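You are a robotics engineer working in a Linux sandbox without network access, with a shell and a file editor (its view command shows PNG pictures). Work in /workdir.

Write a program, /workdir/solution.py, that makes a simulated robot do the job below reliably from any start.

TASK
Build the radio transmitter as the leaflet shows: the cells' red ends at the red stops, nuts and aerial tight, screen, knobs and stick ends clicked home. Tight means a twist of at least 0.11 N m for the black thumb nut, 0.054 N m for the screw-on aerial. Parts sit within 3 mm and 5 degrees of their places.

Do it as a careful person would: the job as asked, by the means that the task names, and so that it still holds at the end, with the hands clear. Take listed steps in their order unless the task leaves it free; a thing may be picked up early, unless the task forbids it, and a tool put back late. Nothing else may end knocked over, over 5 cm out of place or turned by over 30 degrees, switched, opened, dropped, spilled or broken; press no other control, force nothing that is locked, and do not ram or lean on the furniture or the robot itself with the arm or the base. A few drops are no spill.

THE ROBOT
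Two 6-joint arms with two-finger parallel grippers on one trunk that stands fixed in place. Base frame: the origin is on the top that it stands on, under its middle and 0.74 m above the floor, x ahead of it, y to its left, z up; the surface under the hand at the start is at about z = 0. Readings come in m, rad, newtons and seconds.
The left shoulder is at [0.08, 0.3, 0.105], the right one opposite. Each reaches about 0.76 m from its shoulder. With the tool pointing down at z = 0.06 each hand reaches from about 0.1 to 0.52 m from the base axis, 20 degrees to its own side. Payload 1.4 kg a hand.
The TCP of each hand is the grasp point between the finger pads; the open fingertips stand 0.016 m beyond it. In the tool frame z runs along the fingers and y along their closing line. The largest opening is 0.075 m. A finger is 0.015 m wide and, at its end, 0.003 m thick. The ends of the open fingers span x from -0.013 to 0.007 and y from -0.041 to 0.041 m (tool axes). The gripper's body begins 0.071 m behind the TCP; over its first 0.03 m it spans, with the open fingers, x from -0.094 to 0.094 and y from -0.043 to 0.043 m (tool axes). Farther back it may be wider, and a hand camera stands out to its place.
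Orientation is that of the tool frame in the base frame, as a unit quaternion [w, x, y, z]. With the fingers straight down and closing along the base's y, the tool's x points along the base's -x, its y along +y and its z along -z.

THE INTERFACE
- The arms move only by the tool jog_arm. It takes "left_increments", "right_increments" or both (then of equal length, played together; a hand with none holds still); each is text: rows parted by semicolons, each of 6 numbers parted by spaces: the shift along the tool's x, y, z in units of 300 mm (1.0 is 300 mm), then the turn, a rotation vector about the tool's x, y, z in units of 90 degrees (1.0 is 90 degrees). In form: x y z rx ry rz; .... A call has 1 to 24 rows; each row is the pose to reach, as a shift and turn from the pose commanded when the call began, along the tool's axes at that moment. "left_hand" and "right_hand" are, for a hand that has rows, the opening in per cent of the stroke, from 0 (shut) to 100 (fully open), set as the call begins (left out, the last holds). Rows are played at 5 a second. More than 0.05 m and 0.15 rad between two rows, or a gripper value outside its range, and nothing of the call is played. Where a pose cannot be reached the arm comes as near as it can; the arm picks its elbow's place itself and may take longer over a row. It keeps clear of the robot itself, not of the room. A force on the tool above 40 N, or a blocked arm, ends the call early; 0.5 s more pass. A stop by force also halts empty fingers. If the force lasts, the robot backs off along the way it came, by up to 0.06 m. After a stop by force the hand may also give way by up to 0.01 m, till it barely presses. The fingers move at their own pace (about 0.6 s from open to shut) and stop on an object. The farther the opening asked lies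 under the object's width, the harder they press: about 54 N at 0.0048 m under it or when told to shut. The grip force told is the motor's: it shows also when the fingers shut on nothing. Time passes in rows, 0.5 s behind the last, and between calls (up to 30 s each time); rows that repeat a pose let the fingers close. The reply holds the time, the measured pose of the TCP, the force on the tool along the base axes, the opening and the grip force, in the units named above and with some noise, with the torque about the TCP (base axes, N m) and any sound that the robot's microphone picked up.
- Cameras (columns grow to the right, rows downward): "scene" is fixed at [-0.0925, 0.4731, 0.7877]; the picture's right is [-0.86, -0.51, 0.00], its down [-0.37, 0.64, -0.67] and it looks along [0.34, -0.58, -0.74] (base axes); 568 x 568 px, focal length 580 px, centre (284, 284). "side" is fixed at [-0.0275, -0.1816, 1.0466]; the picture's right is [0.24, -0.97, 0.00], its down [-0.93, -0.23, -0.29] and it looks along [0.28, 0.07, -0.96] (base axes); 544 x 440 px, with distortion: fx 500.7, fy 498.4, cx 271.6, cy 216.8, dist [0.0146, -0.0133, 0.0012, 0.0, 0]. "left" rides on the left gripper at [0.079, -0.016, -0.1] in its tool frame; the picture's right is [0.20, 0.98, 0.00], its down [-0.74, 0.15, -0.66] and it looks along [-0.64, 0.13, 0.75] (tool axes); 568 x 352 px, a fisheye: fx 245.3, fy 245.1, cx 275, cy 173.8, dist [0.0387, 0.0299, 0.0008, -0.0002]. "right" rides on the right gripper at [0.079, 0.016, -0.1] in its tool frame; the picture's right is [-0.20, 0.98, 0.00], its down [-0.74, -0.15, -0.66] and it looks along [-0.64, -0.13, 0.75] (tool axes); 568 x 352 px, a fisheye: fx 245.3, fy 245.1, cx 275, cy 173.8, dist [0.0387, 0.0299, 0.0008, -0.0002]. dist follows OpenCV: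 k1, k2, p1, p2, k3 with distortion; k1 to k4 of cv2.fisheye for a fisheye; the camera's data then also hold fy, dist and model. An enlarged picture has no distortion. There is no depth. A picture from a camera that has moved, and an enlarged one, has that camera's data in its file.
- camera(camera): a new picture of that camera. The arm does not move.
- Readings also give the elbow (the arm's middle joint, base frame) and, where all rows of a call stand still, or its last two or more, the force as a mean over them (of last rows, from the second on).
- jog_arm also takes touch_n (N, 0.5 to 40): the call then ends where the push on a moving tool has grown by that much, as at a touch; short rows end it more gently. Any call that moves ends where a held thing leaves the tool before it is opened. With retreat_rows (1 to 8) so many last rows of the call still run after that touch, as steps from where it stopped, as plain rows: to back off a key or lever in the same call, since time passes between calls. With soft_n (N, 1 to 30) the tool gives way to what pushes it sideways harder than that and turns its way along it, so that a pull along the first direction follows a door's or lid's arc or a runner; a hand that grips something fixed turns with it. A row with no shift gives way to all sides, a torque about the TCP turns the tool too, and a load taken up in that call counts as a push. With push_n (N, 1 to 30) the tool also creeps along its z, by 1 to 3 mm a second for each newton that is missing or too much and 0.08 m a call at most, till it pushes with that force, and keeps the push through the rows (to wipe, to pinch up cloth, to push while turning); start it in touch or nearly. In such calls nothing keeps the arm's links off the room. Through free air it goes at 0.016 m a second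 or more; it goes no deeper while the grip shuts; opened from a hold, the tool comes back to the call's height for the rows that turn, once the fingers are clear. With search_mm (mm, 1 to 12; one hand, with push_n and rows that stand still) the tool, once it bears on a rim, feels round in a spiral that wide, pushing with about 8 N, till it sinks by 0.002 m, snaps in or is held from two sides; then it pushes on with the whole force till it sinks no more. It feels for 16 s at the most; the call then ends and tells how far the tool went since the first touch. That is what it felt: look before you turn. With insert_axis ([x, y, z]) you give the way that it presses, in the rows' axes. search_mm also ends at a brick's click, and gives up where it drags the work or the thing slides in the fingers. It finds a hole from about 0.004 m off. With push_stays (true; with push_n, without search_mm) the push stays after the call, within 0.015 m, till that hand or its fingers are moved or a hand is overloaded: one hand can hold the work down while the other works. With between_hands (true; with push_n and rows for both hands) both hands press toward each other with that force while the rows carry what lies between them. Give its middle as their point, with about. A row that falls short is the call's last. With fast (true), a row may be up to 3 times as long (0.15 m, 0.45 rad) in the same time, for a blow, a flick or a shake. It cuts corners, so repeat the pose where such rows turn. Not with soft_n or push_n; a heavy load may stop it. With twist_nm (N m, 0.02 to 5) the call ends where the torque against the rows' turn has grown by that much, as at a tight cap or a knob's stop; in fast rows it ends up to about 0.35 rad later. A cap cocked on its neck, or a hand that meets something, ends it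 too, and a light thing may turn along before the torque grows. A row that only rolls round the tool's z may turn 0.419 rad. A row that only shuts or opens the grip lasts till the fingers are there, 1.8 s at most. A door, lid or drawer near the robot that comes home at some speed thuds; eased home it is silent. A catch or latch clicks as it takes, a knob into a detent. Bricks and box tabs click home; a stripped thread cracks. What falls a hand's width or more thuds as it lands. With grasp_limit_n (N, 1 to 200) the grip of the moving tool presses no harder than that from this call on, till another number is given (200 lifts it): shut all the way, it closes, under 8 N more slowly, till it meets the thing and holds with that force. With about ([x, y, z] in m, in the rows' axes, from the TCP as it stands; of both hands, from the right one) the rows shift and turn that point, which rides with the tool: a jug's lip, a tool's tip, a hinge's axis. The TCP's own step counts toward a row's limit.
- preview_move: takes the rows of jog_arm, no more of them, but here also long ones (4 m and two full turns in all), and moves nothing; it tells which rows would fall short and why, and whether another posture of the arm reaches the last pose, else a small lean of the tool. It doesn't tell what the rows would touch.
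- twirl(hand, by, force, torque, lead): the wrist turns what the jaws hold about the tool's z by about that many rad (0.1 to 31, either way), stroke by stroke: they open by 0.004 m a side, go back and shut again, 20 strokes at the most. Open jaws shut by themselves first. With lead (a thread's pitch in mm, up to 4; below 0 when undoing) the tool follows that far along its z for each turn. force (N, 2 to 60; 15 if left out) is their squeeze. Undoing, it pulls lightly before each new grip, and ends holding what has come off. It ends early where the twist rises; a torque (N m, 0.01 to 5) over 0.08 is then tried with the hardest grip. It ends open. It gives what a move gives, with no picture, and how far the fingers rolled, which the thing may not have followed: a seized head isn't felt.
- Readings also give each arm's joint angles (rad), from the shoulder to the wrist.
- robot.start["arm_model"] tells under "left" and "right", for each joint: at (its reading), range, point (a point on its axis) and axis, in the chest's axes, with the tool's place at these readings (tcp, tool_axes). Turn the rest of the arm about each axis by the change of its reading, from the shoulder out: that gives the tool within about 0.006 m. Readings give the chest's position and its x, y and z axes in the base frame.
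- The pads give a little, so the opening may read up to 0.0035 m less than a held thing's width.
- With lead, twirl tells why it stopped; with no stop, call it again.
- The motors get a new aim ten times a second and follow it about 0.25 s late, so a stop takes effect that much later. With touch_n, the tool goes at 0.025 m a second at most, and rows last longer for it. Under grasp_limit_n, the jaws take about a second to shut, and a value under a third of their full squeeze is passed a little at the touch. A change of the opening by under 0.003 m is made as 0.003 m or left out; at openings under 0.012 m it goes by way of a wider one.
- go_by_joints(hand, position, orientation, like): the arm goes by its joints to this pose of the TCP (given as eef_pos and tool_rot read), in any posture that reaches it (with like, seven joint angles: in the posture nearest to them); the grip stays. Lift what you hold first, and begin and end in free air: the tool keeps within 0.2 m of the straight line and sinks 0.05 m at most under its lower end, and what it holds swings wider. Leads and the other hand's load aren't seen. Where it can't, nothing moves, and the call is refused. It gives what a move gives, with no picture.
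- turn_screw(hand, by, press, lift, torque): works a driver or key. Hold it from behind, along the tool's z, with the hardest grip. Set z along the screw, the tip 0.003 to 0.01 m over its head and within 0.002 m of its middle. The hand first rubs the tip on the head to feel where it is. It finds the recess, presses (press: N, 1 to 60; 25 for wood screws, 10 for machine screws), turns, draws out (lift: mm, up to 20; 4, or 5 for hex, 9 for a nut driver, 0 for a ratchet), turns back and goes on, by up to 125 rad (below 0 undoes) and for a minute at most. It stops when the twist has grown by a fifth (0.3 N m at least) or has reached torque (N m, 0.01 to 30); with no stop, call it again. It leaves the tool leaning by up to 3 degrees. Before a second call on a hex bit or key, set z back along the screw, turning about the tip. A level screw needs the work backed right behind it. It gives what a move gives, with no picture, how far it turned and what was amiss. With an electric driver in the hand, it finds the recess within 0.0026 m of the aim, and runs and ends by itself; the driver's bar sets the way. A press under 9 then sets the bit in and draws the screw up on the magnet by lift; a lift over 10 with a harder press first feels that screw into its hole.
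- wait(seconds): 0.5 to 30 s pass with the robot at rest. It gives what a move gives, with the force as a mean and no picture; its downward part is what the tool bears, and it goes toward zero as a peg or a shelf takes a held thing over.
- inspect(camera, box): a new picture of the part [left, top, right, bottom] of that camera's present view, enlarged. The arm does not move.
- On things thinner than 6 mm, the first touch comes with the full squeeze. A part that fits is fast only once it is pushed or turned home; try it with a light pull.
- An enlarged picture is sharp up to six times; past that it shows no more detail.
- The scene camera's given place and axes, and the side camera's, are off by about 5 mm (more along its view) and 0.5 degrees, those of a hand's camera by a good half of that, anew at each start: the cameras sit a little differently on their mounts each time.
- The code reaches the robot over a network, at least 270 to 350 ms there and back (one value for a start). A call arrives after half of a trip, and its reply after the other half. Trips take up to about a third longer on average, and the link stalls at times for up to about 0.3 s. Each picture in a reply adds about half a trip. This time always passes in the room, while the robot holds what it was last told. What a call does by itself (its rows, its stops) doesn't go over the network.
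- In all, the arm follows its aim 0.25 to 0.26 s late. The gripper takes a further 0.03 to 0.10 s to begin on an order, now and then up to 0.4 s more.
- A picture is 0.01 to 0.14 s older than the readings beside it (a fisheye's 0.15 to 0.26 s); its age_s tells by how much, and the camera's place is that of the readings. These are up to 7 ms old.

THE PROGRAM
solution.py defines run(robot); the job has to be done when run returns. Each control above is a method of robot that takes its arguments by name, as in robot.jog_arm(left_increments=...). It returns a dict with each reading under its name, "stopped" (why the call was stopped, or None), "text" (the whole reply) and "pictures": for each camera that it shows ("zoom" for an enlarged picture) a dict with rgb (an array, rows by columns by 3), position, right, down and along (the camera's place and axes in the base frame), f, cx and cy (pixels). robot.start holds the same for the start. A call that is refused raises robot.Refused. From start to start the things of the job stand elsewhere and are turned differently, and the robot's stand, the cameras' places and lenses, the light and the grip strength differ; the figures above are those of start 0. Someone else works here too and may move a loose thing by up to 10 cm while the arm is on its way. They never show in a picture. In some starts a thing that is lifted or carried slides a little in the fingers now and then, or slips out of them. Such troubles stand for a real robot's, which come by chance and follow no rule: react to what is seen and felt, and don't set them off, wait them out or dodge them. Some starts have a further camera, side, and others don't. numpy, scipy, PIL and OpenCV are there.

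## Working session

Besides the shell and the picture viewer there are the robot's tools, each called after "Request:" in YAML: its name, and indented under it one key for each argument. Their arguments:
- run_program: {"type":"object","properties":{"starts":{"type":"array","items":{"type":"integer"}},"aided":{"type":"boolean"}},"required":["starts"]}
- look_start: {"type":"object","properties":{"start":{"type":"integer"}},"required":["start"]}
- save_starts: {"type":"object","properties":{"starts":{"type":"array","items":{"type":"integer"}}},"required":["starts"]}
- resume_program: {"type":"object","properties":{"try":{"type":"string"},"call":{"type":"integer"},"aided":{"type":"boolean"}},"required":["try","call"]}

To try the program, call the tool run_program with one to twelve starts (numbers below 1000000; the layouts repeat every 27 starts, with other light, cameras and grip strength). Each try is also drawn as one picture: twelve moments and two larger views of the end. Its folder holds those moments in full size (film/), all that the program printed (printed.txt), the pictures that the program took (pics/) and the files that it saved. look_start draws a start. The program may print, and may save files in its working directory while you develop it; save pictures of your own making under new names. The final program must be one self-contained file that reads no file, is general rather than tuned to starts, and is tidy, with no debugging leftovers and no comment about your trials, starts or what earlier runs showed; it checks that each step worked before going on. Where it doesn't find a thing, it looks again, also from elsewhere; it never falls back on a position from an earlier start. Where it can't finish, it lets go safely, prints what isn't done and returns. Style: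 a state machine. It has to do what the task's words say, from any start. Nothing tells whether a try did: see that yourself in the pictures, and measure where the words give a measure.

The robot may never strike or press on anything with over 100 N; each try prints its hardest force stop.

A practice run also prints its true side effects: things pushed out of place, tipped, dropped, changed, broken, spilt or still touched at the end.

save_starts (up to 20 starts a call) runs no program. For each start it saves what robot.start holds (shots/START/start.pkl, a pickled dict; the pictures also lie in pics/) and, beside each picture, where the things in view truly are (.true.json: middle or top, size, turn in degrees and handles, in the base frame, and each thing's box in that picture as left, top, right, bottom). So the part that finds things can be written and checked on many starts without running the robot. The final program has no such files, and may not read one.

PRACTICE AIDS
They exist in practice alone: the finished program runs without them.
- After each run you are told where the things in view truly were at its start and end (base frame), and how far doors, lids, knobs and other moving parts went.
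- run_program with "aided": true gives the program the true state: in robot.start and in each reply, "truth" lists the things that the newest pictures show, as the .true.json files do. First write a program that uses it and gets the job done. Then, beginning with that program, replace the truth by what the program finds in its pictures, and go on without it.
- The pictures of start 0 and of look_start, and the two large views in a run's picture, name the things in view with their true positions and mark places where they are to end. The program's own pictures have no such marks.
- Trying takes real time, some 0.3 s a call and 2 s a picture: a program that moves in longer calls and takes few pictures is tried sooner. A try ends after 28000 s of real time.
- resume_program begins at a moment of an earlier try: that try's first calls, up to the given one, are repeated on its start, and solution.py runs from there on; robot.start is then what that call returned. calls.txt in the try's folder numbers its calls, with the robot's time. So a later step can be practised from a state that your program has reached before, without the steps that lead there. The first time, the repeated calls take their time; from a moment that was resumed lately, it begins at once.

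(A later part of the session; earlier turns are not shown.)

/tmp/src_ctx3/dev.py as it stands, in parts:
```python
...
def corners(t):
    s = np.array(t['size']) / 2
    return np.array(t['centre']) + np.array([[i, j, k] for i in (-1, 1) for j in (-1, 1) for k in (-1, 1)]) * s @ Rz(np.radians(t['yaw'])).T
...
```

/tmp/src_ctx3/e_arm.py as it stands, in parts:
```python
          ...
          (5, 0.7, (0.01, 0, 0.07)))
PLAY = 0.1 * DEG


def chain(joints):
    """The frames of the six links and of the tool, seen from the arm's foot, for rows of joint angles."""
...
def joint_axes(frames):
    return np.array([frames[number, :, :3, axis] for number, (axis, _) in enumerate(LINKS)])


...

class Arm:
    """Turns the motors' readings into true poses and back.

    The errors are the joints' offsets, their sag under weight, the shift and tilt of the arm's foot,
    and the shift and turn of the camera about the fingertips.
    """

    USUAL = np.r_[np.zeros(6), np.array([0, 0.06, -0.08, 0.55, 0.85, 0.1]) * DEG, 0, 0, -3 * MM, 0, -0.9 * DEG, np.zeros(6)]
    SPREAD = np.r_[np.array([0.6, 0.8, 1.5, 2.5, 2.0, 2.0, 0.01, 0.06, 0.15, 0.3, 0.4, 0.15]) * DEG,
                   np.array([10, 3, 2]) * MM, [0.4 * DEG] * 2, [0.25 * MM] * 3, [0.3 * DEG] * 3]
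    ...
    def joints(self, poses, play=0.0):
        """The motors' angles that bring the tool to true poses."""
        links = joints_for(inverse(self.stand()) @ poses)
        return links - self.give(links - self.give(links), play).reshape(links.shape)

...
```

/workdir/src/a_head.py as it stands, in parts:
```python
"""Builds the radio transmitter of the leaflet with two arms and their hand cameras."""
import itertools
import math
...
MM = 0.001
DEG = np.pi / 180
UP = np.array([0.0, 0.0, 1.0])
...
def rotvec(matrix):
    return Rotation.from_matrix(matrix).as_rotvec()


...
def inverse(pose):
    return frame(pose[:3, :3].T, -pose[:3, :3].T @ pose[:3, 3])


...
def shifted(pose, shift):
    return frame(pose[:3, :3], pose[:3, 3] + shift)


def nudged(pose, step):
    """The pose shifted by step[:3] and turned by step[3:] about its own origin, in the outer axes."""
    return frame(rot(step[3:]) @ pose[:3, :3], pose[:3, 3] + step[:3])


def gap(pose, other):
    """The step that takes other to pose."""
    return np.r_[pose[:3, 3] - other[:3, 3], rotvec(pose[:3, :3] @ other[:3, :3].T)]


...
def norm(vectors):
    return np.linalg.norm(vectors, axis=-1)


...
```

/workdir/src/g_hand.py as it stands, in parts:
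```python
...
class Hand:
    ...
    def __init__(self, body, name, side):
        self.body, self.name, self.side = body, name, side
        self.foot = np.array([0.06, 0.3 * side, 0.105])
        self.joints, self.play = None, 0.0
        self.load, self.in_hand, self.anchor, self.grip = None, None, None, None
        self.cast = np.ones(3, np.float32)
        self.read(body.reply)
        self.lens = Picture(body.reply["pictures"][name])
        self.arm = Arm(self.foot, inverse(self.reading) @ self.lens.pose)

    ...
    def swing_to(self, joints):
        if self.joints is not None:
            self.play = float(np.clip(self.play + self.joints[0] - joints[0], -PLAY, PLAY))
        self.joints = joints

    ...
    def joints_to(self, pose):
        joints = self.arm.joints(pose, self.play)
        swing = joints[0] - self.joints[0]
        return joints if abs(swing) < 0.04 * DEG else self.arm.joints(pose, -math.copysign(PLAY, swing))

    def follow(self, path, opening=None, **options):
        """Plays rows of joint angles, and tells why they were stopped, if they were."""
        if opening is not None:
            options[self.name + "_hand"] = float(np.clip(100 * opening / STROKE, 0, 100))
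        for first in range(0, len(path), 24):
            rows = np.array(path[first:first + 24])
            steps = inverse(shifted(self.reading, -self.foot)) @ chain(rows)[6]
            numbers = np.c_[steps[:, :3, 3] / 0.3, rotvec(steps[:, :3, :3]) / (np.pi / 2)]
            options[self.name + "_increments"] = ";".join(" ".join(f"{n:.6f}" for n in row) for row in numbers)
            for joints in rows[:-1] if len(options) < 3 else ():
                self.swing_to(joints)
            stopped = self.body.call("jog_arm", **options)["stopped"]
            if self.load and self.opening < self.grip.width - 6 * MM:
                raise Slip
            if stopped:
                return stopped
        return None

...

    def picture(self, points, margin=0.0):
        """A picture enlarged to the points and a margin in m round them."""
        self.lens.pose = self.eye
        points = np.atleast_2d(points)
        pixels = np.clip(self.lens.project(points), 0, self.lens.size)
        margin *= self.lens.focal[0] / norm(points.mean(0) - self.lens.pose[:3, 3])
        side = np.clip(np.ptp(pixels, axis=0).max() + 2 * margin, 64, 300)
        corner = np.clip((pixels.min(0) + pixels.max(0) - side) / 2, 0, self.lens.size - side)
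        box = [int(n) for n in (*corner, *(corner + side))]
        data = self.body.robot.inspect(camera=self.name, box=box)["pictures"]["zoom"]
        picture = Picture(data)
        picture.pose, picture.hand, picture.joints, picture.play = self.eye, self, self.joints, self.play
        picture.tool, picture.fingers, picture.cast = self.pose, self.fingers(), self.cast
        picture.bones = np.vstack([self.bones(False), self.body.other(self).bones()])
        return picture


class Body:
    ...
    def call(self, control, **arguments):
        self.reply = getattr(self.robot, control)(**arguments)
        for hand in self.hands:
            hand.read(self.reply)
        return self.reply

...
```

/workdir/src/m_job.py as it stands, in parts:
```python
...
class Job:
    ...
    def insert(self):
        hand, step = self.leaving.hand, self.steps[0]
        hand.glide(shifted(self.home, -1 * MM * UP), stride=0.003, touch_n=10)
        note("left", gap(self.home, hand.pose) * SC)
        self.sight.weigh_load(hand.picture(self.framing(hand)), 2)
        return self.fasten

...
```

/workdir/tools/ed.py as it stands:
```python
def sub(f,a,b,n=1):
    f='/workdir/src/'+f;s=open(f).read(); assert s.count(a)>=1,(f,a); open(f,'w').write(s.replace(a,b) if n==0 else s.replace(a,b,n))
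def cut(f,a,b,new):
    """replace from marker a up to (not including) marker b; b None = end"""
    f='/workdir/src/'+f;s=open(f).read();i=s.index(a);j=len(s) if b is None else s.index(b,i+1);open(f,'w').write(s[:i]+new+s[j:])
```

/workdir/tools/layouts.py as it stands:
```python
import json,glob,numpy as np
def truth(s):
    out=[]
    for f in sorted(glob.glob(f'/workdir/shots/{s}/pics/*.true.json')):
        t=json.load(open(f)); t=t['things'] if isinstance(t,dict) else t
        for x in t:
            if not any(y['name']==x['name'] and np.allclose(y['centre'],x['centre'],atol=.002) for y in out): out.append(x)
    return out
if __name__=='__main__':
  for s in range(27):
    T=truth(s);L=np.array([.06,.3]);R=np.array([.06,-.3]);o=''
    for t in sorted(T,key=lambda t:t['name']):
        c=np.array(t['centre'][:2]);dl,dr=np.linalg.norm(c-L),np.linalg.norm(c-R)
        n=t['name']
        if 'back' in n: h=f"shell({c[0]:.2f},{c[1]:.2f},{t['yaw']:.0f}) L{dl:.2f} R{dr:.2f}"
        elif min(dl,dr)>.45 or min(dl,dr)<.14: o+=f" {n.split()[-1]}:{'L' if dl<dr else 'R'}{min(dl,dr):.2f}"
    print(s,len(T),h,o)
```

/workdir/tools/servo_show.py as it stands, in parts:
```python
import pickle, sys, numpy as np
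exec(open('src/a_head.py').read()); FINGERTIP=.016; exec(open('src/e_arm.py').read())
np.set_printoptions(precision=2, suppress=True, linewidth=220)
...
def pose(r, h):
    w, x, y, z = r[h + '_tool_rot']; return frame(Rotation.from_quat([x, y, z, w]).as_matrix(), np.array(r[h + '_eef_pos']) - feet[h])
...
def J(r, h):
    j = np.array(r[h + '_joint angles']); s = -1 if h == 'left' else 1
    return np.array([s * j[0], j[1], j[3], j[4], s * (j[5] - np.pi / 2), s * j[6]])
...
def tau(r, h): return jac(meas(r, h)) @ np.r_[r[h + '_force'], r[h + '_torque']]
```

```bash
cd /workdir; cat > /tmp/a.py <<'EOF'
import sys; sys.path.insert(0,'tools')
from servo_show import *
log = pickle.load(open('runs/010_start0/servo.pkl','rb')); h='left'
np.set_printoptions(precision=1)
for i,l in enumerate(log):
    r=l['r']; 
    if i>52 and l['tag'][0]=='j' and l['tag']!='jump': continue
    print(i,l['tag'].ljust(5),'%.1f'%r['time_s'],'z %.1f'%(r[h+'_eef_pos'][2]*1e3),'c-m',(chain(l['cmd'][h])[6, 0][:3, 3] - pose(r, h)[:3, 3]) * 1e3,'e',np.degrees(l['cmd'][h]-J(r,h)),'F',np.array(r[h+'_force']),'tau',tau(r,h), (r['stopped'] or '')[:230] if i<60 or l['tag']=='twirl' else bool(r['stopped']))
print(log[-2]['r']['text'][-400:])
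EOF
python /tmp/a.py
```

```text
0 jump  1.2 z 59.8 c-m [-1.6  0.6  0.2] e [ 0.  -0.3  0.3  0.  -0.2 -0. ] F [3.5 0.8 1.6] tau [ 0.1 -0.6 -1.4 -0.8 -0.1  0. ] 
1 shut  3.5 z 59.7 c-m [-1.4  0.6  0.3] e [ 0.1 -0.3  0.3  0.  -0.2 -0. ] F [ 0.5  0.9 -0.6] tau [ 0.2  0.1 -0.1 -0.2 -0.2  0. ] 
2 touch 8.1 z 15.6 c-m [ -0.9  -0.  -15.6] e [ 0.   1.6  1.9 -3.1 -0.2 -0.1] F [ 1.1 -0.3  0.3] tau [-0.1 -0.1 -0.4 -0.2  0.1 -0. ] stopped in row 18 (left hand): the force on the tool changed by as much as was asked; the commanded pose now lies on the row's line, as far along as the tool got
3 hold  9.3 z 15.6 c-m [ -0.9  -0.  -15.6] e [ 0.   1.6  1.9 -3.1 -0.2 -0.1] F [ 1.2 -0.2  1. ] tau [-0.1 -0.4 -0.6 -0.2  0.1  0. ] 
4 up    10.6 z 43.1 c-m [  1.1   0.4 -13.1] e [ 0.   0.8  2.  -3.2 -0.2 -0.1] F [-0.3 -0.2 -1.6] tau [-0.   0.4  0.3 -0.1  0.  -0. ] 
5 hold  11.9 z 43.4 c-m [  1.4   0.4 -13.4] e [-0.1  0.8  2.1 -3.3 -0.2 -0.1] F [-0.1  0.5 -1.7] tau [ 0.2  0.4  0.3 -0.1 -0.1 -0. ] 
6 jump  13.0 z 57.2 c-m [ 1.2 -0.   2.8] e [-0.1 -0.3 -0.4  0.3 -0.2 -0.1] F [-1.1 -0.1 -1.2] tau [ 0.   0.3  0.6  0.2 -0.  -0. ] 
7 near  14.3 z 20.3 c-m [-0.3 -0.1 -1.7] e [-0.1  0.2  0.1 -0.2 -0.2 -0.2] F [0.8 0.1 0.9] tau [ 0.  -0.2 -0.4 -0.1  0.  -0. ] 
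8 press 15.7 z 19.1 c-m [-0.6  0.2 -2. ] e [-0.1  0.3  0.1 -0.1 -0.2 -0.1] F [-0.9 -0.4  0.2] tau [-0.1  0.   0.3  0.3  0.  -0. ] 
9 press 17.2 z 17.5 c-m [-1.  -0.  -1.9] e [-0.1  0.2  0.2 -0.1 -0.2 -0.2] F [-0.2 -1.   0.5] tau [-0.3 -0.1 -0.   0.1  0.2 -0. ] 
10 press 18.7 z 16.3 c-m [-1.1 -0.  -2.2] e [-0.1  0.2  0.2 -0.2 -0.2 -0.2] F [-0.3 -0.6  0.8] tau [-0.1 -0.1  0.   0.2  0.1 -0.1] 
11 press 20.1 z 15.7 c-m [-1.  -0.  -3.1] e [-0.1  0.4  0.3 -0.3 -0.2 -0.2] F [ 0.8 -0.4  2.2] tau [-0.1 -0.6 -0.7 -0.1  0.  -0. ] 
12 press 21.6 z 15.6 c-m [-1.  -0.1 -4.5] e [-0.1  0.5  0.5 -0.7 -0.2 -0.2] F [1.3 0.3 2.6] tau [ 0.  -0.8 -0.9 -0.2 -0.   0. ] 
13 press 23.1 z 15.6 c-m [-1.  -0.2 -6. ] e [-0.1  0.7  0.7 -1.  -0.2 -0.2] F [ 0.7 -1.5  4.9] tau [-0.5 -1.3 -1.1  0.1  0.2 -0.1] 
14 press 24.6 z 15.6 c-m [-1.1  0.3 -7.5] e [-0.1  0.8  0.9 -1.3 -0.2 -0.2] F [1.5 1.  4.7] tau [ 0.2 -1.3 -1.4 -0.1 -0.2  0. ] 
15 press 26.0 z 15.5 c-m [-1.1  0.2 -8.9] e [-0.1  0.9  1.1 -1.6 -0.2 -0.2] F [ 1.2 -0.6  5.9] tau [-0.2 -1.6 -1.5  0.   0.1 -0.1] 
16 press 27.5 z 15.4 c-m [ -1.   -0.  -10.3] e [-0.1  1.1  1.2 -2.  -0.2 -0.2] F [ 1.  -1.3  9.2] tau [-0.4 -2.5 -2.   0.2  0.2 -0.1] 
17 press 29.0 z 15.4 c-m [ -1.   -0.1 -11.8] e [-0.1  1.2  1.3 -2.3 -0.2 -0.2] F [1.1 0.4 9. ] tau [ 0.1 -2.4 -2.1  0.1 -0.1  0. ] 
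18 press 30.5 z 15.4 c-m [ -1.   -0.1 -13.3] e [-0.1  1.4  1.5 -2.6 -0.2 -0.2] F [ 1.1 -0.3  9.4] tau [-0.1 -2.5 -2.1  0.2  0.1 -0. ] 
19 press 32.0 z 15.3 c-m [ -1.   -0.1 -14.7] e [-0.1  1.5  1.7 -2.8 -0.2 -0.2] F [ 1.9  1.  12. ] tau [ 0.2 -3.3 -2.9  0.1 -0.1  0.1] 
20 press 33.4 z 15.3 c-m [ -1.1   0.3 -16.2] e [ 0.   1.7  1.9 -3.2 -0.2 -0.1] F [ 0.8  0.3 11.8] tau [ 0.1 -3.1 -2.5  0.4 -0.  -0. ] 
21 press 34.9 z 15.3 c-m [ -1.1   0.2 -17.7] e [-0.1  1.8  2.  -3.5 -0.2 -0.1] F [ 1.2  0.  13.5] tau [-0.  -3.6 -2.9  0.3  0.   0. ] 
22 press 36.4 z 15.2 c-m [ -1.   -0.  -19.1] e [-0.1  2.   2.2 -3.8 -0.2 -0.2] F [ 1.5 -0.4 14.1] tau [-0.1 -3.8 -3.1  0.3  0.1 -0.1] 
23 press 37.9 z 15.2 c-m [ -1.   -0.  -20.6] e [-0.1  2.1  2.4 -4.2 -0.2 -0.2] F [ 1.9 -0.3 14.4] tau [-0.1 -3.9 -3.3  0.2  0.1 -0.1] 
24 j0    39.4 z 15.2 c-m [ -1.2   1.6 -20.6] e [ 0.2  2.1  2.4 -4.2 -0.2 -0.1] F [ 1.1 -0.3 14.4] tau [-0.1 -3.8 -3.   0.4  0.1 -0. ] 
25 j0    40.8 z 15.5 c-m [ -0.9  -1.2 -20.9] e [-0.3  2.3  2.3 -4.  -0.1 -0.1] F [-1.   0.4 14.6] tau [ 0.1 -3.7 -2.4  0.8 -0.   0. ] 
26 j1    42.3 z 15.2 c-m [ -1.5  -0.5 -22.4] e [-0.2  2.8  2.  -3.8 -0.2 -0.1] F [-2.8 -0.4 15. ] tau [ 0.  -3.7 -1.9  1.3 -0.  -0.1] 
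27 j1    43.8 z 15.3 c-m [ -0.   -0.  -18.9] e [ 0.   2.   2.  -3.8 -0.1 -0.1] F [-1.4  0.2 12.7] tau [ 0.1 -3.2 -1.9  0.9 -0.1 -0. ] 
28 j2    45.2 z 15.2 c-m [ -3.1  -0.5 -21.8] e [-0.1  2.6  2.2 -3.5 -0.2 -0.1] F [ 0.3  0.4 15.3] tau [ 0.1 -4.  -3.   0.5 -0.1  0.1] 
29 j2    46.7 z 15.3 c-m [  1.6   0.3 -19.5] e [ 0.   2.4  1.7 -3.9 -0.1 -0.1] F [-2.   0.1 13. ] tau [ 0.1 -3.3 -1.8  1.  -0.   0. ] 
30 j3    48.2 z 15.3 c-m [ -7.   -0.3 -19.5] e [ 0.   2.4  2.1 -2.4 -0.2 -0.1] F [ 0.5  0.1 12.9] tau [-0.  -3.4 -2.6  0.4  0.   0. ] 
31 j3    49.7 z 15.2 c-m [  5.1   1.1 -21.7] e [ 0.   2.4  2.  -5.3 -0.1  0. ] F [-1.6 -1.6 16. ] tau [-0.4 -4.  -2.4  1.1  0.2 -0. ] 
32 j4    51.1 z 15.2 c-m [ -0.5  -3.6 -20.5] e [-0.2  2.6  1.8 -3.5  0.9 -0.2] F [-2.5 -0.1 13.7] tau [ 0.  -3.4 -1.8  1.1 -0.1  0. ] 
33 j4    52.6 z 15.2 c-m [ -1.1   3.8 -20.5] e [-0.1  2.6  1.8 -3.5 -1.5  0. ] F [-0.5 -0.5 14.4] tau [-0.2 -3.7 -2.5  0.7  0.2  0. ] 
34 j5    54.1 z 15.2 c-m [ -1.2   1.4 -20.6] e [ 0.   2.7  1.7 -3.5 -0.3  0.8] F [ 0.7 -0.1 14.9] tau [ 0.  -3.9 -3.   0.5  0.1 -0.1] 
35 j5    55.6 z 15.2 c-m [ -1.   -0.9 -20.6] e [-0.2  2.6  1.8 -3.5 -0.2 -0.8] F [-1.2 -0.6 12.8] tau [-0.2 -3.2 -2.   0.8  0.1  0. ] 
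36 back  57.0 z 15.3 c-m [ -1.1  -0.2 -20.7] e [-0.2  2.6  1.9 -3.6 -0.2  0.4] F [ 0.6 -0.4 14.1] tau [-0.1 -3.7 -2.8  0.5  0.1 -0.1] 
37 ease  58.5 z 15.3 c-m [ -1.2   0.3 -17.7] e [-0.1  2.3  1.6 -3.  -0.2  0.4] F [-1.1 -0.2 11.7] tau [ 0.  -3.  -1.9  0.7  0.  -0.1] 
38 ease  60.0 z 15.4 c-m [ -1.2   0.3 -14.8] e [-0.1  2.   1.2 -2.3 -0.2  0.4] F [-1.3 -0.7  9.8] tau [-0.1 -2.5 -1.4  0.7  0.1 -0.1] 
39 ease  61.4 z 15.5 c-m [ -1.1   0.3 -11.9] e [-0.1  1.7  0.9 -1.7 -0.2  0.4] F [-2.7 -0.2  6.9] tau [ 0.1 -1.6 -0.4  0.9 -0.  -0. ] 
40 ease  62.9 z 15.6 c-m [-1.1  0.3 -9. ] e [-0.1  1.4  0.5 -1.  -0.2  0.4] F [-1.3  0.1  5.2] tau [ 0.1 -1.3 -0.6  0.5 -0.  -0. ] 
41 ease  64.4 z 15.7 c-m [-1.1  0.3 -6.1] e [-0.1  1.1  0.1 -0.5 -0.2  0.4] F [-3.3 -0.3  2.6] tau [ 0.1 -0.4  0.6  0.9 -0.  -0.1] 
42 jump  65.5 z 57.3 c-m [0.7 0.5 2.7] e [ 0.  -0.2 -0.4  0.3 -0.1  0.2] F [-0.6  0.7 -1.7] tau [ 0.2  0.4  0.4 -0.  -0.1  0. ] 
43 near  66.8 z 18.9 c-m [-0.3  0.3 -2.3] e [ 0.   0.4  0.  -0.1 -0.1  0.1] F [0.8 0.8 1.3] tau [ 0.2 -0.4 -0.5 -0.1 -0.1  0. ] 
44 push  70.1 z 14.9 c-m [ 0.1 -0.4  1.7] e [-0.2  0.5 -1.   1.2 -0.1 -0. ] F [ 0.8  0.4 24.2] tau [ 0.1 -6.3 -4.8  0.9 -0.   0. ] 
45 hold  71.5 z 14.9 c-m [ 0.1 -0.4  1.7] e [-0.2  0.5 -1.   1.2 -0.1 -0. ] F [ 1.   0.1 24.2] tau [ 0.  -6.3 -4.8  0.8  0.  -0. ] 
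46 wait  73.4 z 14.9 c-m [ 0.1 -0.4  1.7] e [-0.2  0.5 -1.   1.2 -0.1 -0. ] F [ 0.4  0.5 23. ] tau [ 0.2 -6.  -4.4  0.9 -0.  -0. ] 
47 up    74.7 z 15.6 c-m [-0.2  0.2 31. ] e [-0.1 -1.7 -5.2  7.7 -0.1  0. ] F [-1.4  0.4  1.3] tau [ 0.2 -0.2  0.2  0.4 -0.1  0. ] 
48 hold  75.9 z 15.5 c-m [-0.3  0.2 31.1] e [-0.1 -1.7 -5.2  7.7 -0.1  0. ] F [-2.4  1.3  2.6] tau [ 0.5 -0.5  0.2  0.6 -0.2  0. ] 
49 jump  77.1 z 56.7 c-m [ 0.5 -0.   3.3] e [-0.1 -0.3 -0.5  0.4 -0.1 -0. ] F [-1.9 -0.6 -1.4] tau [-0.1  0.4  0.9  0.4  0.1 -0. ] 
50 near  78.3 z 24.4 c-m [-1.1  0.3 -2.8] e [ 0.   0.4  0.2 -0.2 -0.1 -0. ] F [0.7 0.8 1.1] tau [ 0.2 -0.3 -0.4 -0.1 -0.1  0. ] 
51 touch 83.2 z 15.4 c-m [ -0.7   0.1 -13.8] e [ 0.   1.5  1.5 -2.6 -0.1  0. ] F [ 1.7 -0.4 11.1] tau [-0.2 -3.  -2.6  0.1  0.1 -0. ] 
52 hold  84.5 z 15.5 c-m [ -0.7   0.1 -13.9] e [ 0.   1.5  1.5 -2.6 -0.1  0. ] F [ 1.7  1.1 10.6] tau [ 0.3 -2.9 -2.5  0.1 -0.1  0. ] 
53 up    85.8 z 28.5 c-m [2.7 0.7 3.1] e [ 0.  -0.1 -0.7  0.4 -0.1 -0. ] F [-0.3 -0.1 -1.2] tau [-0.   0.3  0.3 -0.   0.   0. ] 
54 hold  87.0 z 28.4 c-m [2.5 0.6 3.2] e [ 0.  -0.2 -0.7  0.4 -0.1 -0. ] F [-0.1  0.5 -0.3] tau [ 0.2  0.1  0.1  0.  -0.1  0. ] 
55 jump  88.5 z 60.3 c-m [-2.4 -2.  -0.3] e [ 0.1 -0.4  0.5  0.3  0.   0.3] F [ 1.2  0.8 -0.2] tau [ 0.  -0.1 -0.4 -0.4  0.  -0.1] 
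56 shut  90.2 z 60.2 c-m [-1.9 -2.3 -0.2] e [-0.  -0.4  0.5  0.2  0.1  0.3] F [0.8 0.7 0.4] tau [ 0.  -0.2 -0.4 -0.3 -0.  -0.1] 
57 touch 94.5 z 16.1 c-m [  0.4  -0.4 -16.1] e [-0.   1.9  2.3 -4.2  0.2  0. ] F [0.  1.  0.3] tau [ 0.1 -0.1 -0.3 -0.1 -0.1  0.1] stopped in row 17 (left hand): the force on the tool changed by as much as was asked; the commanded pose now lies on the row's line, as far along as the tool got
58 hold  95.8 z 16.1 c-m [  0.1  -0.3 -16.1] e [ 0.1  1.9  2.3 -4.2  0.1  0. ] F [0.3 0.3 0.8] tau [ 0.  -0.2 -0.3 -0.1  0.   0. ] 
59 up    97.1 z 43.9 c-m [  0.9   0.8 -13.9] e [ 0.1  1.2  2.3 -3.8  0.1  0.1] F [-1.3  0.  -1.5] tau [ 0.2  0.3  0.5  0.1 -0.1  0. ] 
60 hold  98.3 z 43.9 c-m [  0.9   0.7 -13.9] e [ 0.1  1.2  2.3 -3.8  0.1  0.1] F [-0.3 -0.3  0. ] tau [-0.  -0.   0.1  0.1  0.   0. ] False
61 jump  99.4 z 58.0 c-m [0.9 0.6 2. ] e [ 0.1 -0.2 -0.4  0.3  0.1  0.1] F [-0.2 -0.7 -1.1] tau [-0.1  0.2  0.4  0.1  0.1 -0. ] False
62 near  100.7 z 21.7 c-m [-0.2 -0.4 -2.6] e [-0.   0.4  0.3 -0.4  0.1  0.1] F [0.6 0.  1.4] tau [-0.1 -0.2 -0.4 -0.   0.1 -0. ] False
63 press 102.2 z 19.3 c-m [-0.2 -0.4 -1.7] e [-0.   0.3  0.2 -0.3  0.1  0.1] F [-0.1  0.1  0.4] tau [ 0.  -0.  -0.   0.  -0.1 -0. ] False
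64 press 103.6 z 18.0 c-m [-0.1 -0.3 -1.9] e [-0.   0.3  0.1 -0.3  0.1  0.1] F [-0.2 -0.3  1.3] tau [ 0.  -0.2 -0.1  0.2  0.  -0. ] False
65 press 105.1 z 16.1 c-m [-0.3 -0.8 -1.5] e [-0.   0.2  0.2 -0.2  0.1  0.1] F [-0.4 -0.4  0. ] tau [-0.   0.1  0.2  0.2 -0.   0. ] False
66 press 106.6 z 15.8 c-m [-0.4 -0.9 -2.7] e [-0.   0.4  0.4 -0.5  0.1  0.1] F [ 0.5 -0.1  3.3] tau [-0.1 -0.6 -0.7  0.1  0.1 -0. ] False
67 press 108.1 z 15.8 c-m [-0.3 -1.  -4.2] e [-0.   0.6  0.6 -0.9  0.1  0.1] F [-0.3  0.8  4.4] tau [ 0.2 -0.8 -0.9  0.1 -0.1  0. ] False
68 press 109.5 z 15.7 c-m [-0.4 -1.  -5.6] e [-0.   0.7  0.8 -1.3  0.1  0.1] F [0.  0.4 5.9] tau [ 0.1 -1.1 -1.2  0.2 -0.  -0. ] False
69 press 111.0 z 15.7 c-m [-0.4 -0.9 -7.1] e [-0.   0.9  1.1 -1.6  0.1  0.1] F [-0.4  0.9  7.9] tau [ 0.2 -1.4 -1.5  0.3 -0.1  0. ] False
70 press 112.5 z 15.6 c-m [-0.6 -0.8 -8.5] e [ 0.1  1.   1.3 -2.   0.1  0.1] F [-0.4  0.4 10.1] tau [ 0.1 -1.8 -1.9  0.4 -0.1  0. ] False
71 press 113.9 z 15.6 c-m [ -0.4  -1.  -10. ] e [-0.   1.2  1.5 -2.4  0.1  0.1] F [ 0.3 -0.2  9.5] tau [-0.  -1.6 -1.7  0.4  0.1 -0. ] False
72 press 115.4 z 15.6 c-m [ -0.3  -0.9 -11.5] e [-0.   1.3  1.7 -2.7  0.1  0.1] F [-0.3  0.  12.5] tau [ 0.1 -2.2 -2.2  0.6 -0.  -0. ] False
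73 press 116.9 z 15.6 c-m [ -0.5  -0.8 -13. ] e [ 0.1  1.5  1.9 -3.1  0.1  0.1] F [ 0.1  0.4 13.4] tau [ 0.  -2.3 -2.6  0.5  0.   0. ] False
74 press 118.4 z 15.5 c-m [ -0.3  -1.  -14.4] e [-0.   1.7  2.1 -3.5  0.1  0.1] F [-0.2 -0.2 14.7] tau [-0.  -2.5 -2.5  0.7  0.   0. ] False
75 press 119.8 z 15.5 c-m [ -0.4  -1.  -15.9] e [-0.   1.9  2.3 -3.9  0.1  0.1] F [-0.1  0.7 16.7] tau [ 0.1 -2.9 -3.2  0.6 -0.1  0. ] False
76 press 121.3 z 15.4 c-m [ -0.4  -0.9 -17.3] e [-0.   2.1  2.5 -4.3  0.1  0.1] F [ 0.3  0.3 17.8] tau [ 0.  -3.1 -3.4  0.7 -0.  -0. ] False
77 press 122.8 z 15.3 c-m [ -0.4  -1.  -18.7] e [-0.   2.3  2.6 -4.7  0.1  0.1] F [ 0.1 -0.9 19.7] tau [-0.2 -3.3 -3.4  1.   0.1 -0. ] False
78 press 124.3 z 15.3 c-m [ -0.3  -1.1 -20.2] e [-0.1  2.5  2.8 -5.1  0.1  0.1] F [-0.5 -0.2 20.8] tau [ 0.1 -3.5 -3.6  1.  -0.  -0. ] False
91 back  143.4 z 15.3 c-m [ -0.6  -0.9 -20.2] e [ 0.1  2.5  2.8 -5.   0.3  0.6] F [ 0.8  0.3 20.2] tau [ 0.  -3.5 -3.9  0.7  0.1 -0.1] False
92 ease  144.9 z 15.4 c-m [ -0.4  -1.  -17.3] e [-0.   2.2  2.4 -4.2  0.3  0.6] F [ 0.4 -0.1 16.8] tau [ 0.  -2.9 -3.1  0.7  0.  -0.1] False
93 ease  146.4 z 15.5 c-m [ -0.4  -1.  -14.4] e [-0.   1.8  2.  -3.4  0.3  0.6] F [-1.3  0.8 15.1] tau [ 0.3 -2.5 -2.6  0.8 -0.3  0. ] False
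94 ease  147.8 z 15.6 c-m [ -0.5  -0.8 -11.5] e [ 0.1  1.5  1.6 -2.7  0.3  0.6] F [ 0.5  0.  12.9] tau [-0.  -2.3 -2.5  0.5  0.  -0. ] False
95 ease  149.3 z 15.7 c-m [-0.4 -0.9 -8.6] e [-0.   1.1  1.2 -1.9  0.3  0.5] F [ 0.2 -0.1  8.3] tau [-0.  -1.4 -1.5  0.3  0.  -0. ] False
96 ease  150.8 z 15.8 c-m [-0.4 -0.8 -5.7] e [-0.   0.9  0.7 -1.1  0.3  0.5] F [1.1 0.6 6.9] tau [-0.  -1.2 -1.6  0.1  0.  -0. ] False
97 jump  151.9 z 58.2 c-m [0.9 0.5 1.8] e [ 0.1 -0.1 -0.4  0.3  0.2  0.2] F [ 0.5  1.2 -0.5] tau [ 0.1 -0.  -0.3 -0.4 -0.1  0. ] False
98 near  153.2 z 19.2 c-m [ 0.1 -1.5 -2.1] e [-0.1  0.5  0.2 -0.2  0.2 -0. ] F [0.7 0.2 1.2] tau [-0.  -0.2 -0.4 -0.1  0.1 -0.1] False
99 push  156.5 z 15.0 c-m [-0.3 -1.8  2.1] e [-0.  -0.3 -0.3  0.8  0.2 -0. ] F [ 0.  -0.4 26.3] tau [-0.  -4.5 -4.7  1.2 -0.  -0.1] False
100 hold  158.0 z 15.0 c-m [-0.3 -1.8  2.1] e [-0.  -0.3 -0.3  0.8  0.2 -0. ] F [ 0.3  0.4 26.2] tau [ 0.1 -4.5 -4.9  1.  -0.1 -0.1] False
101 wait  159.8 z 15.0 c-m [-0.3 -1.8  2.1] e [-0.  -0.3 -0.3  0.8  0.2 -0. ] F [-0.1  0.  25.1] tau [ 0.  -4.3 -4.5  1.1 -0.1 -0. ] False
102 up    161.1 z 17.2 c-m [ 3.3  2.2 29.9] e [-0.  -2.7 -5.   6.9  0.2 -0. ] F [ 0.1  0.  -0.8] tau [ 0.   0.1  0.1 -0.1 -0.  -0. ] False
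103 hold  162.4 z 17.8 c-m [ 3.   1.4 29.3] e [-0.  -2.6 -5.   6.9  0.2 -0. ] F [-0.3  0.1 -2. ] tau [ 0.1  0.4  0.4 -0.  -0.1  0. ] False
104 jump  163.5 z 57.6 c-m [ 1.4 -0.1  2.4] e [-0.1 -0.1 -0.5  0.4  0.2  0. ] F [ 0.3 -0.4 -2.7] tau [-0.   0.4  0.5 -0.1  0.  -0.1] False
105 near  164.8 z 23.5 c-m [ 0.2 -1.2 -1.4] e [-0.1  0.4  0.  -0.   0.2 -0. ] F [1.1 1.2 1.1] tau [ 0.  -0.3 -0.7 -0.3 -0.  -0. ] False
106 touch 169.6 z 15.7 c-m [ -0.4  -1.4 -13.6] e [-0.   1.7  1.9 -3.1  0.2 -0.1] F [-0.8  0.1 13.5] tau [ 0.2 -2.3 -2.3  0.7 -0.1 -0. ] False
107 hold  170.9 z 15.8 c-m [ -0.5  -1.3 -13.7] e [-0.   1.7  1.9 -3.1  0.2 -0. ] F [-0.2  0.3 14.1] tau [ 0.1 -2.4 -2.6  0.6 -0.  -0. ] False
108 up    172.2 z 30.4 c-m [1.9 0.7 1.7] e [-0.  -0.1 -0.5  0.3  0.2  0. ] F [-1.   0.6 -1. ] tau [ 0.2  0.2  0.3  0.  -0.2  0. ] False
109 hold  173.5 z 30.3 c-m [1.8 0.6 1.8] e [-0.  -0.1 -0.5  0.3  0.2  0. ] F [-0.1 -0.3 -1.9] tau [-0.   0.3  0.4 -0.   0.   0. ] False
110 jump  174.6 z 77.7 c-m [1.7 0.5 2.3] e [-0.  -0.  -0.6  0.3  0.2  0.1] F [-0.1 -0.4 -2. ] tau [-0.   0.3  0.5 -0.   0.  -0. ] False
111 twirl 177.0 z 77.7 c-m [1.9 0.4 2.3] e [-0.  -0.  -0.6  0.3  0.2  0. ] F [-0.3 -0.6 -1.9] tau [-0.1  0.4  0.6  0.1  0.   0. ] the jaws are shut, and hold nothing
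112 up    178.3 z 108.4 c-m [1.4 0.3 1.6] e [-0.   0.  -0.5  0.2  0.2  0. ] F [ 0.3  0.4 -1.6] tau [ 0.   0.2  0.2 -0.2 -0.  -0. ] False
.5]
right_mean force: [-0.17, -0.06, -0.12]
right_torque: [0.0, 0.0, 0.01]
right_opening: 0.075
right_grip_force: 0.1
right_joint angles: [0.007, 0.44, 0.0, 1.285, 1.422, 1.567, 0.007]
right_elbow: [0.1919, -0.299, 0.3441]
chest position: [-0.0, 0.0001, 0.105]
chest axes: [[1.0, 0.0, 0.0], [0.0, 1.0, 0.0], [0.0, 0.0, 1.0]]
fingers rolled: 0.0
strokes: 0
stopped: the jaws are shut, and hold nothing
```

```bash
cd /workdir
cat tools/fake.py tools/fakeall.sh
```

```text
"""a kinematic stand-in for the robot: no physics, blank pictures; vision is patched to agree"""
import sys,os,pickle,numpy as np
n=int(sys.argv[1]);sys.path.insert(0,'/workdir');sys.path.insert(0,'/workdir/tools');os.makedirs(f'/tmp/fake/{n}',exist_ok=True);os.chdir(f'/tmp/fake/{n}')
import solution as S
from solution import *
from layouts import truth
class Fake:
    class Refused(Exception): pass
    def __init__(s,n):
        s.start=pickle.load(open(f'/workdir/shots/{n}/start.pkl','rb'));s.start['truth']=truth(n);s.r=dict(s.start);s.r['text']='';s.r['stopped']=None
    def jog_arm(s,**k):
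        r=s.r=dict(s.r,stopped=None)
        for h in('left','right'):
            if h+'_increments' not in k: continue
            q=r[h+'_tool_rot'];A=S.frame(S.Rotation.from_quat(list(q[1:])+[q[0]]).as_matrix(),r[h+'_eef_pos']);P=A
            rows=k[h+'_increments'].split(';');assert len(rows)<=24
            for row in rows:
                v=np.array(row.split(),float);N=A@S.frame(S.rot(v[3:]*np.pi/2),v[:3]*.3);d=S.gap(N,P);P=N
                if S.norm(d[:3])>.05 or S.norm(d[3:])>.15: raise s.Refused(str(d))
            q=S.Rotation.from_matrix(P[:3,:3]).as_quat();r[h+'_tool_rot']=[q[3],*q[:3]];r[h+'_eef_pos']=list(P[:3,3]);r['time_s']+=.2*len(rows)+.8
            if h+'_hand' in k: r[h+'_opening']=k[h+'_hand']*.00075 or S.DEV['job'].taking.grip.width-.001
        return r
    def twirl(s,**k): s.r=dict(s.r,stopped='tight');return s.r
    def camera(s,camera): return s.start
    def inspect(s,camera,box):
        assert 0<=box[0]<box[2]<=568 and 0<=box[1]<box[3]<=352,box
        f=245*568/(box[2]-box[0]);c=np.array([box[0]+box[2],box[1]+box[3]])/2-[275,174]
        return {'pictures':{'zoom':dict(s.start['pictures'][camera],rgb=np.zeros((568,568,3),np.uint8),model=None,dist=None,f=f,fy=f,cx=284-c[0]*f/245,cy=284-c[1]*f/245)}}
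def init(self,picture,shape,pose,*a,**k):
    self.picture,self.pose,self.score,self.count,self.weight,self.picture_pose=picture,pose,.8,100,np.diag([1e7]*3+[1e5]*3),picture.pose;picture.drawn[id(shape)]=shape,self
T=[]
for t in truth(n):
    m=t['name'];k=[v for w,v in(('back',BACK),('face',FACE),('board',BOARD),('screen',SCREEN),('cell',CELL),('toggle',TOGGLE),('module',MODULE),('red',RED_GIMBAL),('blue',BLUE_GIMBAL),('nut',NUT),('knob',KNOB),('stick end',STICK_END)) if w in m][0]
    T.append(Thing(k,frame(rot_z(t['yaw']*DEG)@rot_y(np.pi/2),t['centre']) if k is CELL else frame(rot_z(t['yaw']*DEG),t['centre'][:2]+[0])@k.stances[k is STICK_END],.004))
rng=np.random.default_rng(n);WALL=min([t.middle[1]-.09 for t in T]+[-.43]);FOOT=max([t.middle[0]+t.kind.size*.4+.02 for t in T if abs(t.middle[1])<.2]+[.48])
for k in TELLTALES:
    while k is not TRAY and sum(t.kind is k for t in T)<k.count:
        p=rng.uniform([.1,WALL+.08],[.46,.1]);t=Thing(k,frame(rot_z(rng.uniform(0,7)),[*p,0])@k.stances[k in(STICK_END,AERIAL)],.004)
        if all(norm(t.middle-o.middle)>.03+(o.kind.size+k.size)*.45 for o in T) and .12<norm(p-[.06,-.3])<.5: T.append(t)
def tones(p):
    if not hasattr(p,'labels'):
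        q=p.on_level(np.stack(np.meshgrid(*(np.arange(2,s,4) for s in p.size)),2),0);x,y=q[...,0],q[...,1]
        tab=(y>WALL)&(x>-.05)&(x<.72)&~((x>FOOT)&(abs(y)<.2));p.labels=np.where(robot_in(p)[1],0,cv2.resize(np.where(tab,1,9).astype(np.uint8),tuple(p.size),interpolation=0)).astype(np.uint8)
    return p.labels
S.Fit.__init__=init;S.slide=lambda picture,shape,pose,*a:(pose,1);S._flush=lambda:0;S.tones_of=tones;S.merit=lambda *a:.8
S.find=lambda pictures,kind,known,*a:[(.9,t) for t in T if t.kind is kind and t not in known]
S.run(Fake(n))
if len(sys.argv)>2:
    j=DEV['job'];st=j.steps[0];P=j.planner(j.thing);k=st.kind
    for tag,pose in(('seat',shifted(j.seat_of(st),st.short*UP)),('here',j.thing.pose)):
        print(tag,pose[:3,3],len(P.stances(k,pose,.045)))
        for h in j.body.hands:
            for g in k.grips:
                for part in k.spins(pose)[::1 if len(k.spins(pose))<9 else 3]:
                    t=part@g.pose;q=h.arm.joints(t)
                    if -t[2,2]<(.9 if tag=='seat' else .6) or joint_room(q)<0: continue
                    op=g.width+.004;b=carry(t,HAND_BODY.at(op));e=carry(t,np.vstack([FINGER_ENDS.at(x) for x in(g.width,op+MM)]))
                    print(h.name[0],g.lean,round(g.width*1e3),'room %.2f %.2f fine %.1f body %.0f arm %.0f'%(joint_room(q),joint_room(h.arm.joints(shifted(t,.045*UP))),1e3*P.relief.over(P.relief.fine,e),1e3*P.relief.over(P.relief.coarse,b),1e3*P.arm_room(h.arm.links(q),b[None])[0]),end='; ')
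        print()
cd /workdir; export OMP_NUM_THREADS=1 OPENBLAS_NUM_THREADS=1
rm -rf /tmp/fake; for s in "$@"; do echo $s; done | xargs -P2 -I{} sh -c 'echo {} $(timeout 200 python tools/fake.py {} | tail -n 3) plans $(grep -c " plan " /tmp/fake/{}/log.txt) $(tail -n1 /tmp/fake/{}/log.txt)'
```

```bash
cd /workdir; PYTHONPATH=tools python - <<'EOF'
from ed import *
sub('e_arm.py', '''PLAY = 0.1 * DEG
''', '''STIFFNESS = np.array([80, 80, 80, 9, 9, 9])
TRAIL = np.array([0.16, 0.36, 0.23, 0.17, 0.21, 0.25]) * DEG
PLAY = 0.1 * DEG
''')
sub('e_arm.py', '''class Arm:
''', '''def lead_for(swing):
    """How far a motor's aim has to lie past its goal to make up for the friction, after so long a swing."""
    lead = 0
    for _ in range(8):
        lead = TRAIL * np.tanh(0.8 * (swing + lead) / TRAIL)
    return lead


def strain_for(joints, force):
    """How far the motors' aims have to lie past the joints for the tool to press with a force, and with no torque."""
    frames = chain(joints)
    return np.cross(joint_axes(frames)[:, 0], frames[6, 0, :3, 3] - frames[:6, 0, :3, 3]) @ force / STIFFNESS


def in_rows(corners, shift, turn):
    """Joint angles along straight lines through the corners, with no more than that shift and turn of the tool between two."""
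    path = []
    for start, end in zip(corners, corners[1:]):
        shares = np.linspace(0, 1, 100)
        poses = chain(start + np.outer(shares, end - start))[6]
        turns = np.linalg.norm(np.diff(poses[:, :3, :3], axis=0), axis=(1, 2)) / 2 ** 0.5
        rows = np.r_[0, np.cumsum(np.maximum(norm(np.diff(poses[:, :3, 3], axis=0)) / shift, turns / turn) + 1e-9)]
        count = int(rows[-1]) + 1
        path += list(start + np.outer(np.interp(np.arange(1, count + 1) * rows[-1] / count, rows, shares), end - start))
    return path


class Arm:
''')
cut('g_hand.py', '    def follow(self', '    def picture(self', '''    def take_aim(self):
        """Tells the motors to stay where they are, so that their aim is known again."""
        if self.aim is None:
            self.aim, reply = self.joints, self.body.reply
            with contextlib.suppress(self.body.robot.Refused):
                self.body.call("go_by_joints", hand=self.name, position=reply[self.name + "_eef_pos"],
                               orientation=reply[self.name + "_tool_rot"], like=reply[self.name + "_joint angles"])

    def send(self, aims, opening=None):
        """Plays rows of aims for the motors, and tells why they were stopped, if they were."""
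        self.take_aim()
        options = {} if opening is None else {self.name + "_hand": float(np.clip(100 * opening / STROKE, 0, 100))}
        aims = in_rows([self.aim, *aims], 0.049, 0.147)
        for first in range(0, len(aims), 24):
            rows = np.array(aims[first:first + 24])
            steps = inverse(chain(self.aim)[6, 0]) @ chain(rows)[6]
            numbers = np.c_[steps[:, :3, 3] / 0.3, rotvec(steps[:, :3, :3]) / (np.pi / 2)]
            options[self.name + "_increments"] = ";".join(" ".join(f"{n:.6f}" for n in row) for row in numbers)
            stopped = self.body.call("jog_arm", **options)["stopped"]
            self.aim = None if stopped else rows[-1]
            if self.load and self.opening < self.grip.width - 6 * MM:
                raise Slip
            if stopped:
                return stopped
        return None

    def follow(self, path, opening=None, rest=0, free=True):
        """Takes the joints along a path; in free air it also learns how far they sag."""
        self.take_aim()
        earlier = np.vstack([[self.joints] * 4, path])[:len(path)]
        aims = list(path + lead_for(path - earlier) - self.sag)
        if len(path) > 4:
            self.swing_to(earlier[-1])
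        stopped = self.send(aims + aims[-1:] * rest, opening)
        if free and not stopped:
            miss = self.joints - path[-1]
            self.sag = self.sag + 0.12 * np.clip(miss, -2 * TRAIL, 2 * TRAIL)
            if np.abs(miss).max() > 1.5 * DEG:
                self.aim = None
        return stopped

    def travel(self, waypoints, opening=None):
        """Goes by the joints through the waypoints."""
        return self.follow(np.array(in_rows([self.joints, *waypoints], 0.043, 0.135)), opening, 1)

    def glide(self, pose, stride=0.02, free=True):
        """Goes straight toward the pose, and gives the step that is left to it."""
        start = self.pose
        step = gap(pose, start)
        count = int(max(norm(step[:3]) / stride, norm(step[3:]) / 0.1)) + 1
        path = [self.arm.joints(nudged(start, step * share), self.play) for share in np.arange(1, count) / count]
        self.follow(np.array(path + [self.joints_to(pose)]), rest=count > 1, free=free)
        return gap(pose, self.pose)

    def settle(self, pose, within=0.5 * MM, tries=4, free=True):
        """Takes up what the soft joints have left of the way to the pose."""
        step = gap(pose, self.pose)
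        for _ in range(tries):
            square = norm(step[3:]) < 0.5 * DEG
            if norm(step[:3] * [1, 1, 0.6]) < within and square:
                break
            self.glide(shifted(self.pose, step[:3]) if square else pose, free=free)
            step = gap(pose, self.pose)
        return step

    def press(self, force, rows=3):
        """Bears down on what is under the tool with that force, in N; with none it just stands there."""
        self.take_aim()
        aim = self.joints - self.sag + strain_for(self.joints, -force * UP)
        return self.send([*np.linspace(self.aim, aim, rows + 1)[1:], aim])

    def set_opening(self, opening, rows=2):
        self.take_aim()
        return self.send([self.aim] * rows, opening)

''')
sub('g_hand.py', "self.joints, self.play = None, 0.0", "self.joints, self.aim, self.sag, self.play = None, None, np.zeros(6), 0.0")
sub('a_head.py', "import itertools", "import contextlib\nimport itertools")
EOF
cat src/d_vision.py | sed -n 60,160p
```

```text
        self.picture = picture
        eye = picture.pose[:3, 3]
        shown = shape.visible(carry(inverse(pose), eye))
        shown = shown[picture.holds(picture.project(carry(pose, shape.points[shown])), 4)]
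        for solids, place in screens:
            local = inverse(place)
            shown = shown[~hidden(solids, carry(local @ pose, shape.points[shown]), carry(local, eye))]
        sight = unit(carry(inverse(pose), eye) - shape.points[shown])
        shown = shown[np.abs((sight * shape.tangents[shown]).sum(1)) < 0.96]
        if len(shown) > most:
            shown = shown[np.linspace(0, len(shown) - 1, most).astype(int)]
        self.numbers, self.points, self.tangents = shown, shape.points[shown], shape.tangents[shown]

    def drawn(self, pose):
        """The pixels of the points and the normals of their edges."""
        pixels = self.picture.project(carry(pose, self.points))
        along = unit(self.picture.project(carry(pose, self.points + self.tangents * 0.2 * MM)) - pixels)
        return pixels, along[:, ::-1] * [1, -1]

    def rates(self, pose, normals):
        """How far each point moves across its edge, in pixels, for a step of the pose."""
        places = carry(pose, self.points)
        pixels = self.picture.project(places)
        slopes = np.stack([((self.picture.project(places + axis * 1e-5) - pixels) * normals).sum(1) / 1e-5
                           for axis in np.eye(3)], 1)
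        return np.c_[slopes, np.cross(places - pose[:3, 3], slopes)]

    def steps(self, pixels, normals, reach):
        """The places and strengths of the steps of tone that lie across each edge point."""
        across = np.arange(-reach - 2, reach + 3)
        along = normals[:, ::-1] * [1, -1]
        grid = (pixels[:, None, None] + np.array([-1.5, 0, 1.5])[:, None, None] * along[:, None, None]
                + across[:, None] * normals[:, None, None])
        profile = self.picture.sample(self.picture.tones, grid).mean(1)
        slope = np.sqrt(((profile[:, 2:] - profile[:, :-2]) ** 2).mean(2)) / 2
        before, here, after = slope[:, :-2], slope[:, 1:-1], slope[:, 2:]
        peak = (here >= before) & (here > after) & (here > 0.008)
        places = across[2:-2] + 0.5 * (before - after) / np.minimum(before - 2 * here + after, -1e-9)
        return np.where(peak, places, 1e3), np.where(peak, here, 0)


class Fit:
    """A pose fitted to the edges in one picture, with the share of edge points met and what they tell."""

    def __init__(self, picture, shape, pose, spread, screens=(), reaches=(8, 4, 2)):
        self.picture, self.pose, self.score, self.count = picture, pose, 0.0, 0
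        self.weight = np.zeros((6, 6))
        prior = np.diag(np.asarray(spread, float) ** -2) if np.ndim(spread) == 1 else np.linalg.inv(spread)
        for reach in reaches:
            outline = Outline(picture, shape, self.pose, screens)
            self.count = len(outline.points)
            if self.count < 12:
                self.score = 0.0
                return
            pixels, normals = outline.drawn(self.pose)
            rates = outline.rates(self.pose, normals)
            places, strengths = outline.steps(pixels, normals, reach + 1)
            worth = np.sqrt(np.minimum(strengths / 0.05, 1))
            behind, step = gap(self.pose, pose), np.zeros(6)
            for width in np.geomspace(reach * 0.6, max(reach * 0.25, 0.7), 6):
                misses = places - (rates @ step)[:, None]
                pull = worth * np.exp(-0.5 * (misses / width) ** 2)
                weights = pull.sum(1)
                aims = (pull * places).sum(1) / np.maximum(weights, 1e-9)
                weights = np.minimum(weights, 1) / (width ** 2 * max(6.0, self.count / 25))
                self.weight = rates.T @ (rates * weights[:, None])
                step = np.linalg.solve(self.weight + prior, rates.T @ (weights * aims) - prior @ behind)
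            self.pose = nudged(self.pose, step)
        misses = places - (rates @ step)[:, None]
        self.met = (worth * np.exp(-0.5 * (misses / 1.2) ** 2)).max(1)
        self.score, self.outline = float(self.met.mean()), outline


def slide(picture, shape, pose, reach, screens=()):
    """The pose shifted across the view, by up to reach pixels, to where its edges meet most contrast."""
    outline = Outline(picture, shape, pose, screens, most=300)
    if len(outline.points) < 12:
        return pose, 0.0
    pixels, normals = outline.drawn(pose)
    if not hasattr(picture, "contrast"):
        across, down = (cv2.Sobel(picture.tones, cv2.CV_32F, *order, scale=1 / 8) for order in ((1, 0), (0, 1)))
        picture.contrast = []
        for angle in np.arange(8) * np.pi / 8:
            along, aside = (np.sqrt(((across * np.cos(a) + down * np.sin(a)) ** 2).mean(2, dtype=np.float32))
                            for a in (angle, angle + np.pi / 2))
            strength = np.clip((along - aside - 0.004) / 0.03, 0, 1).astype(np.float32)
            picture.contrast.append(cv2.GaussianBlur(cv2.dilate(strength, np.ones((3, 3))), (0, 0), 1.0))
    total = np.zeros((2 * reach + 1, 2 * reach + 1), np.float32)
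    bins = np.rint(np.arctan2(normals[:, 1], normals[:, 0]) / np.pi * 8).astype(int) % 8
    for (u, v), number in zip(np.rint(pixels).astype(int), bins):
        left, top = max(u - reach, 0), max(v - reach, 0)
        patch = picture.contrast[number][top:v + reach + 1, left:u + reach + 1]
        total[top - v + reach:, left - u + reach:][:patch.shape[0], :patch.shape[1]] += patch
    row, column = np.unravel_index(total.argmax(), total.shape)
    eye, middle = picture.pose[:3, 3], carry(pose, outline.points.mean(0))
    moved = eye + picture.rays(picture.project(middle) + [column - reach, row - reach]) * norm(middle - eye)
    return shifted(pose, moved - middle), float(total.max()) / len(pixels)
```

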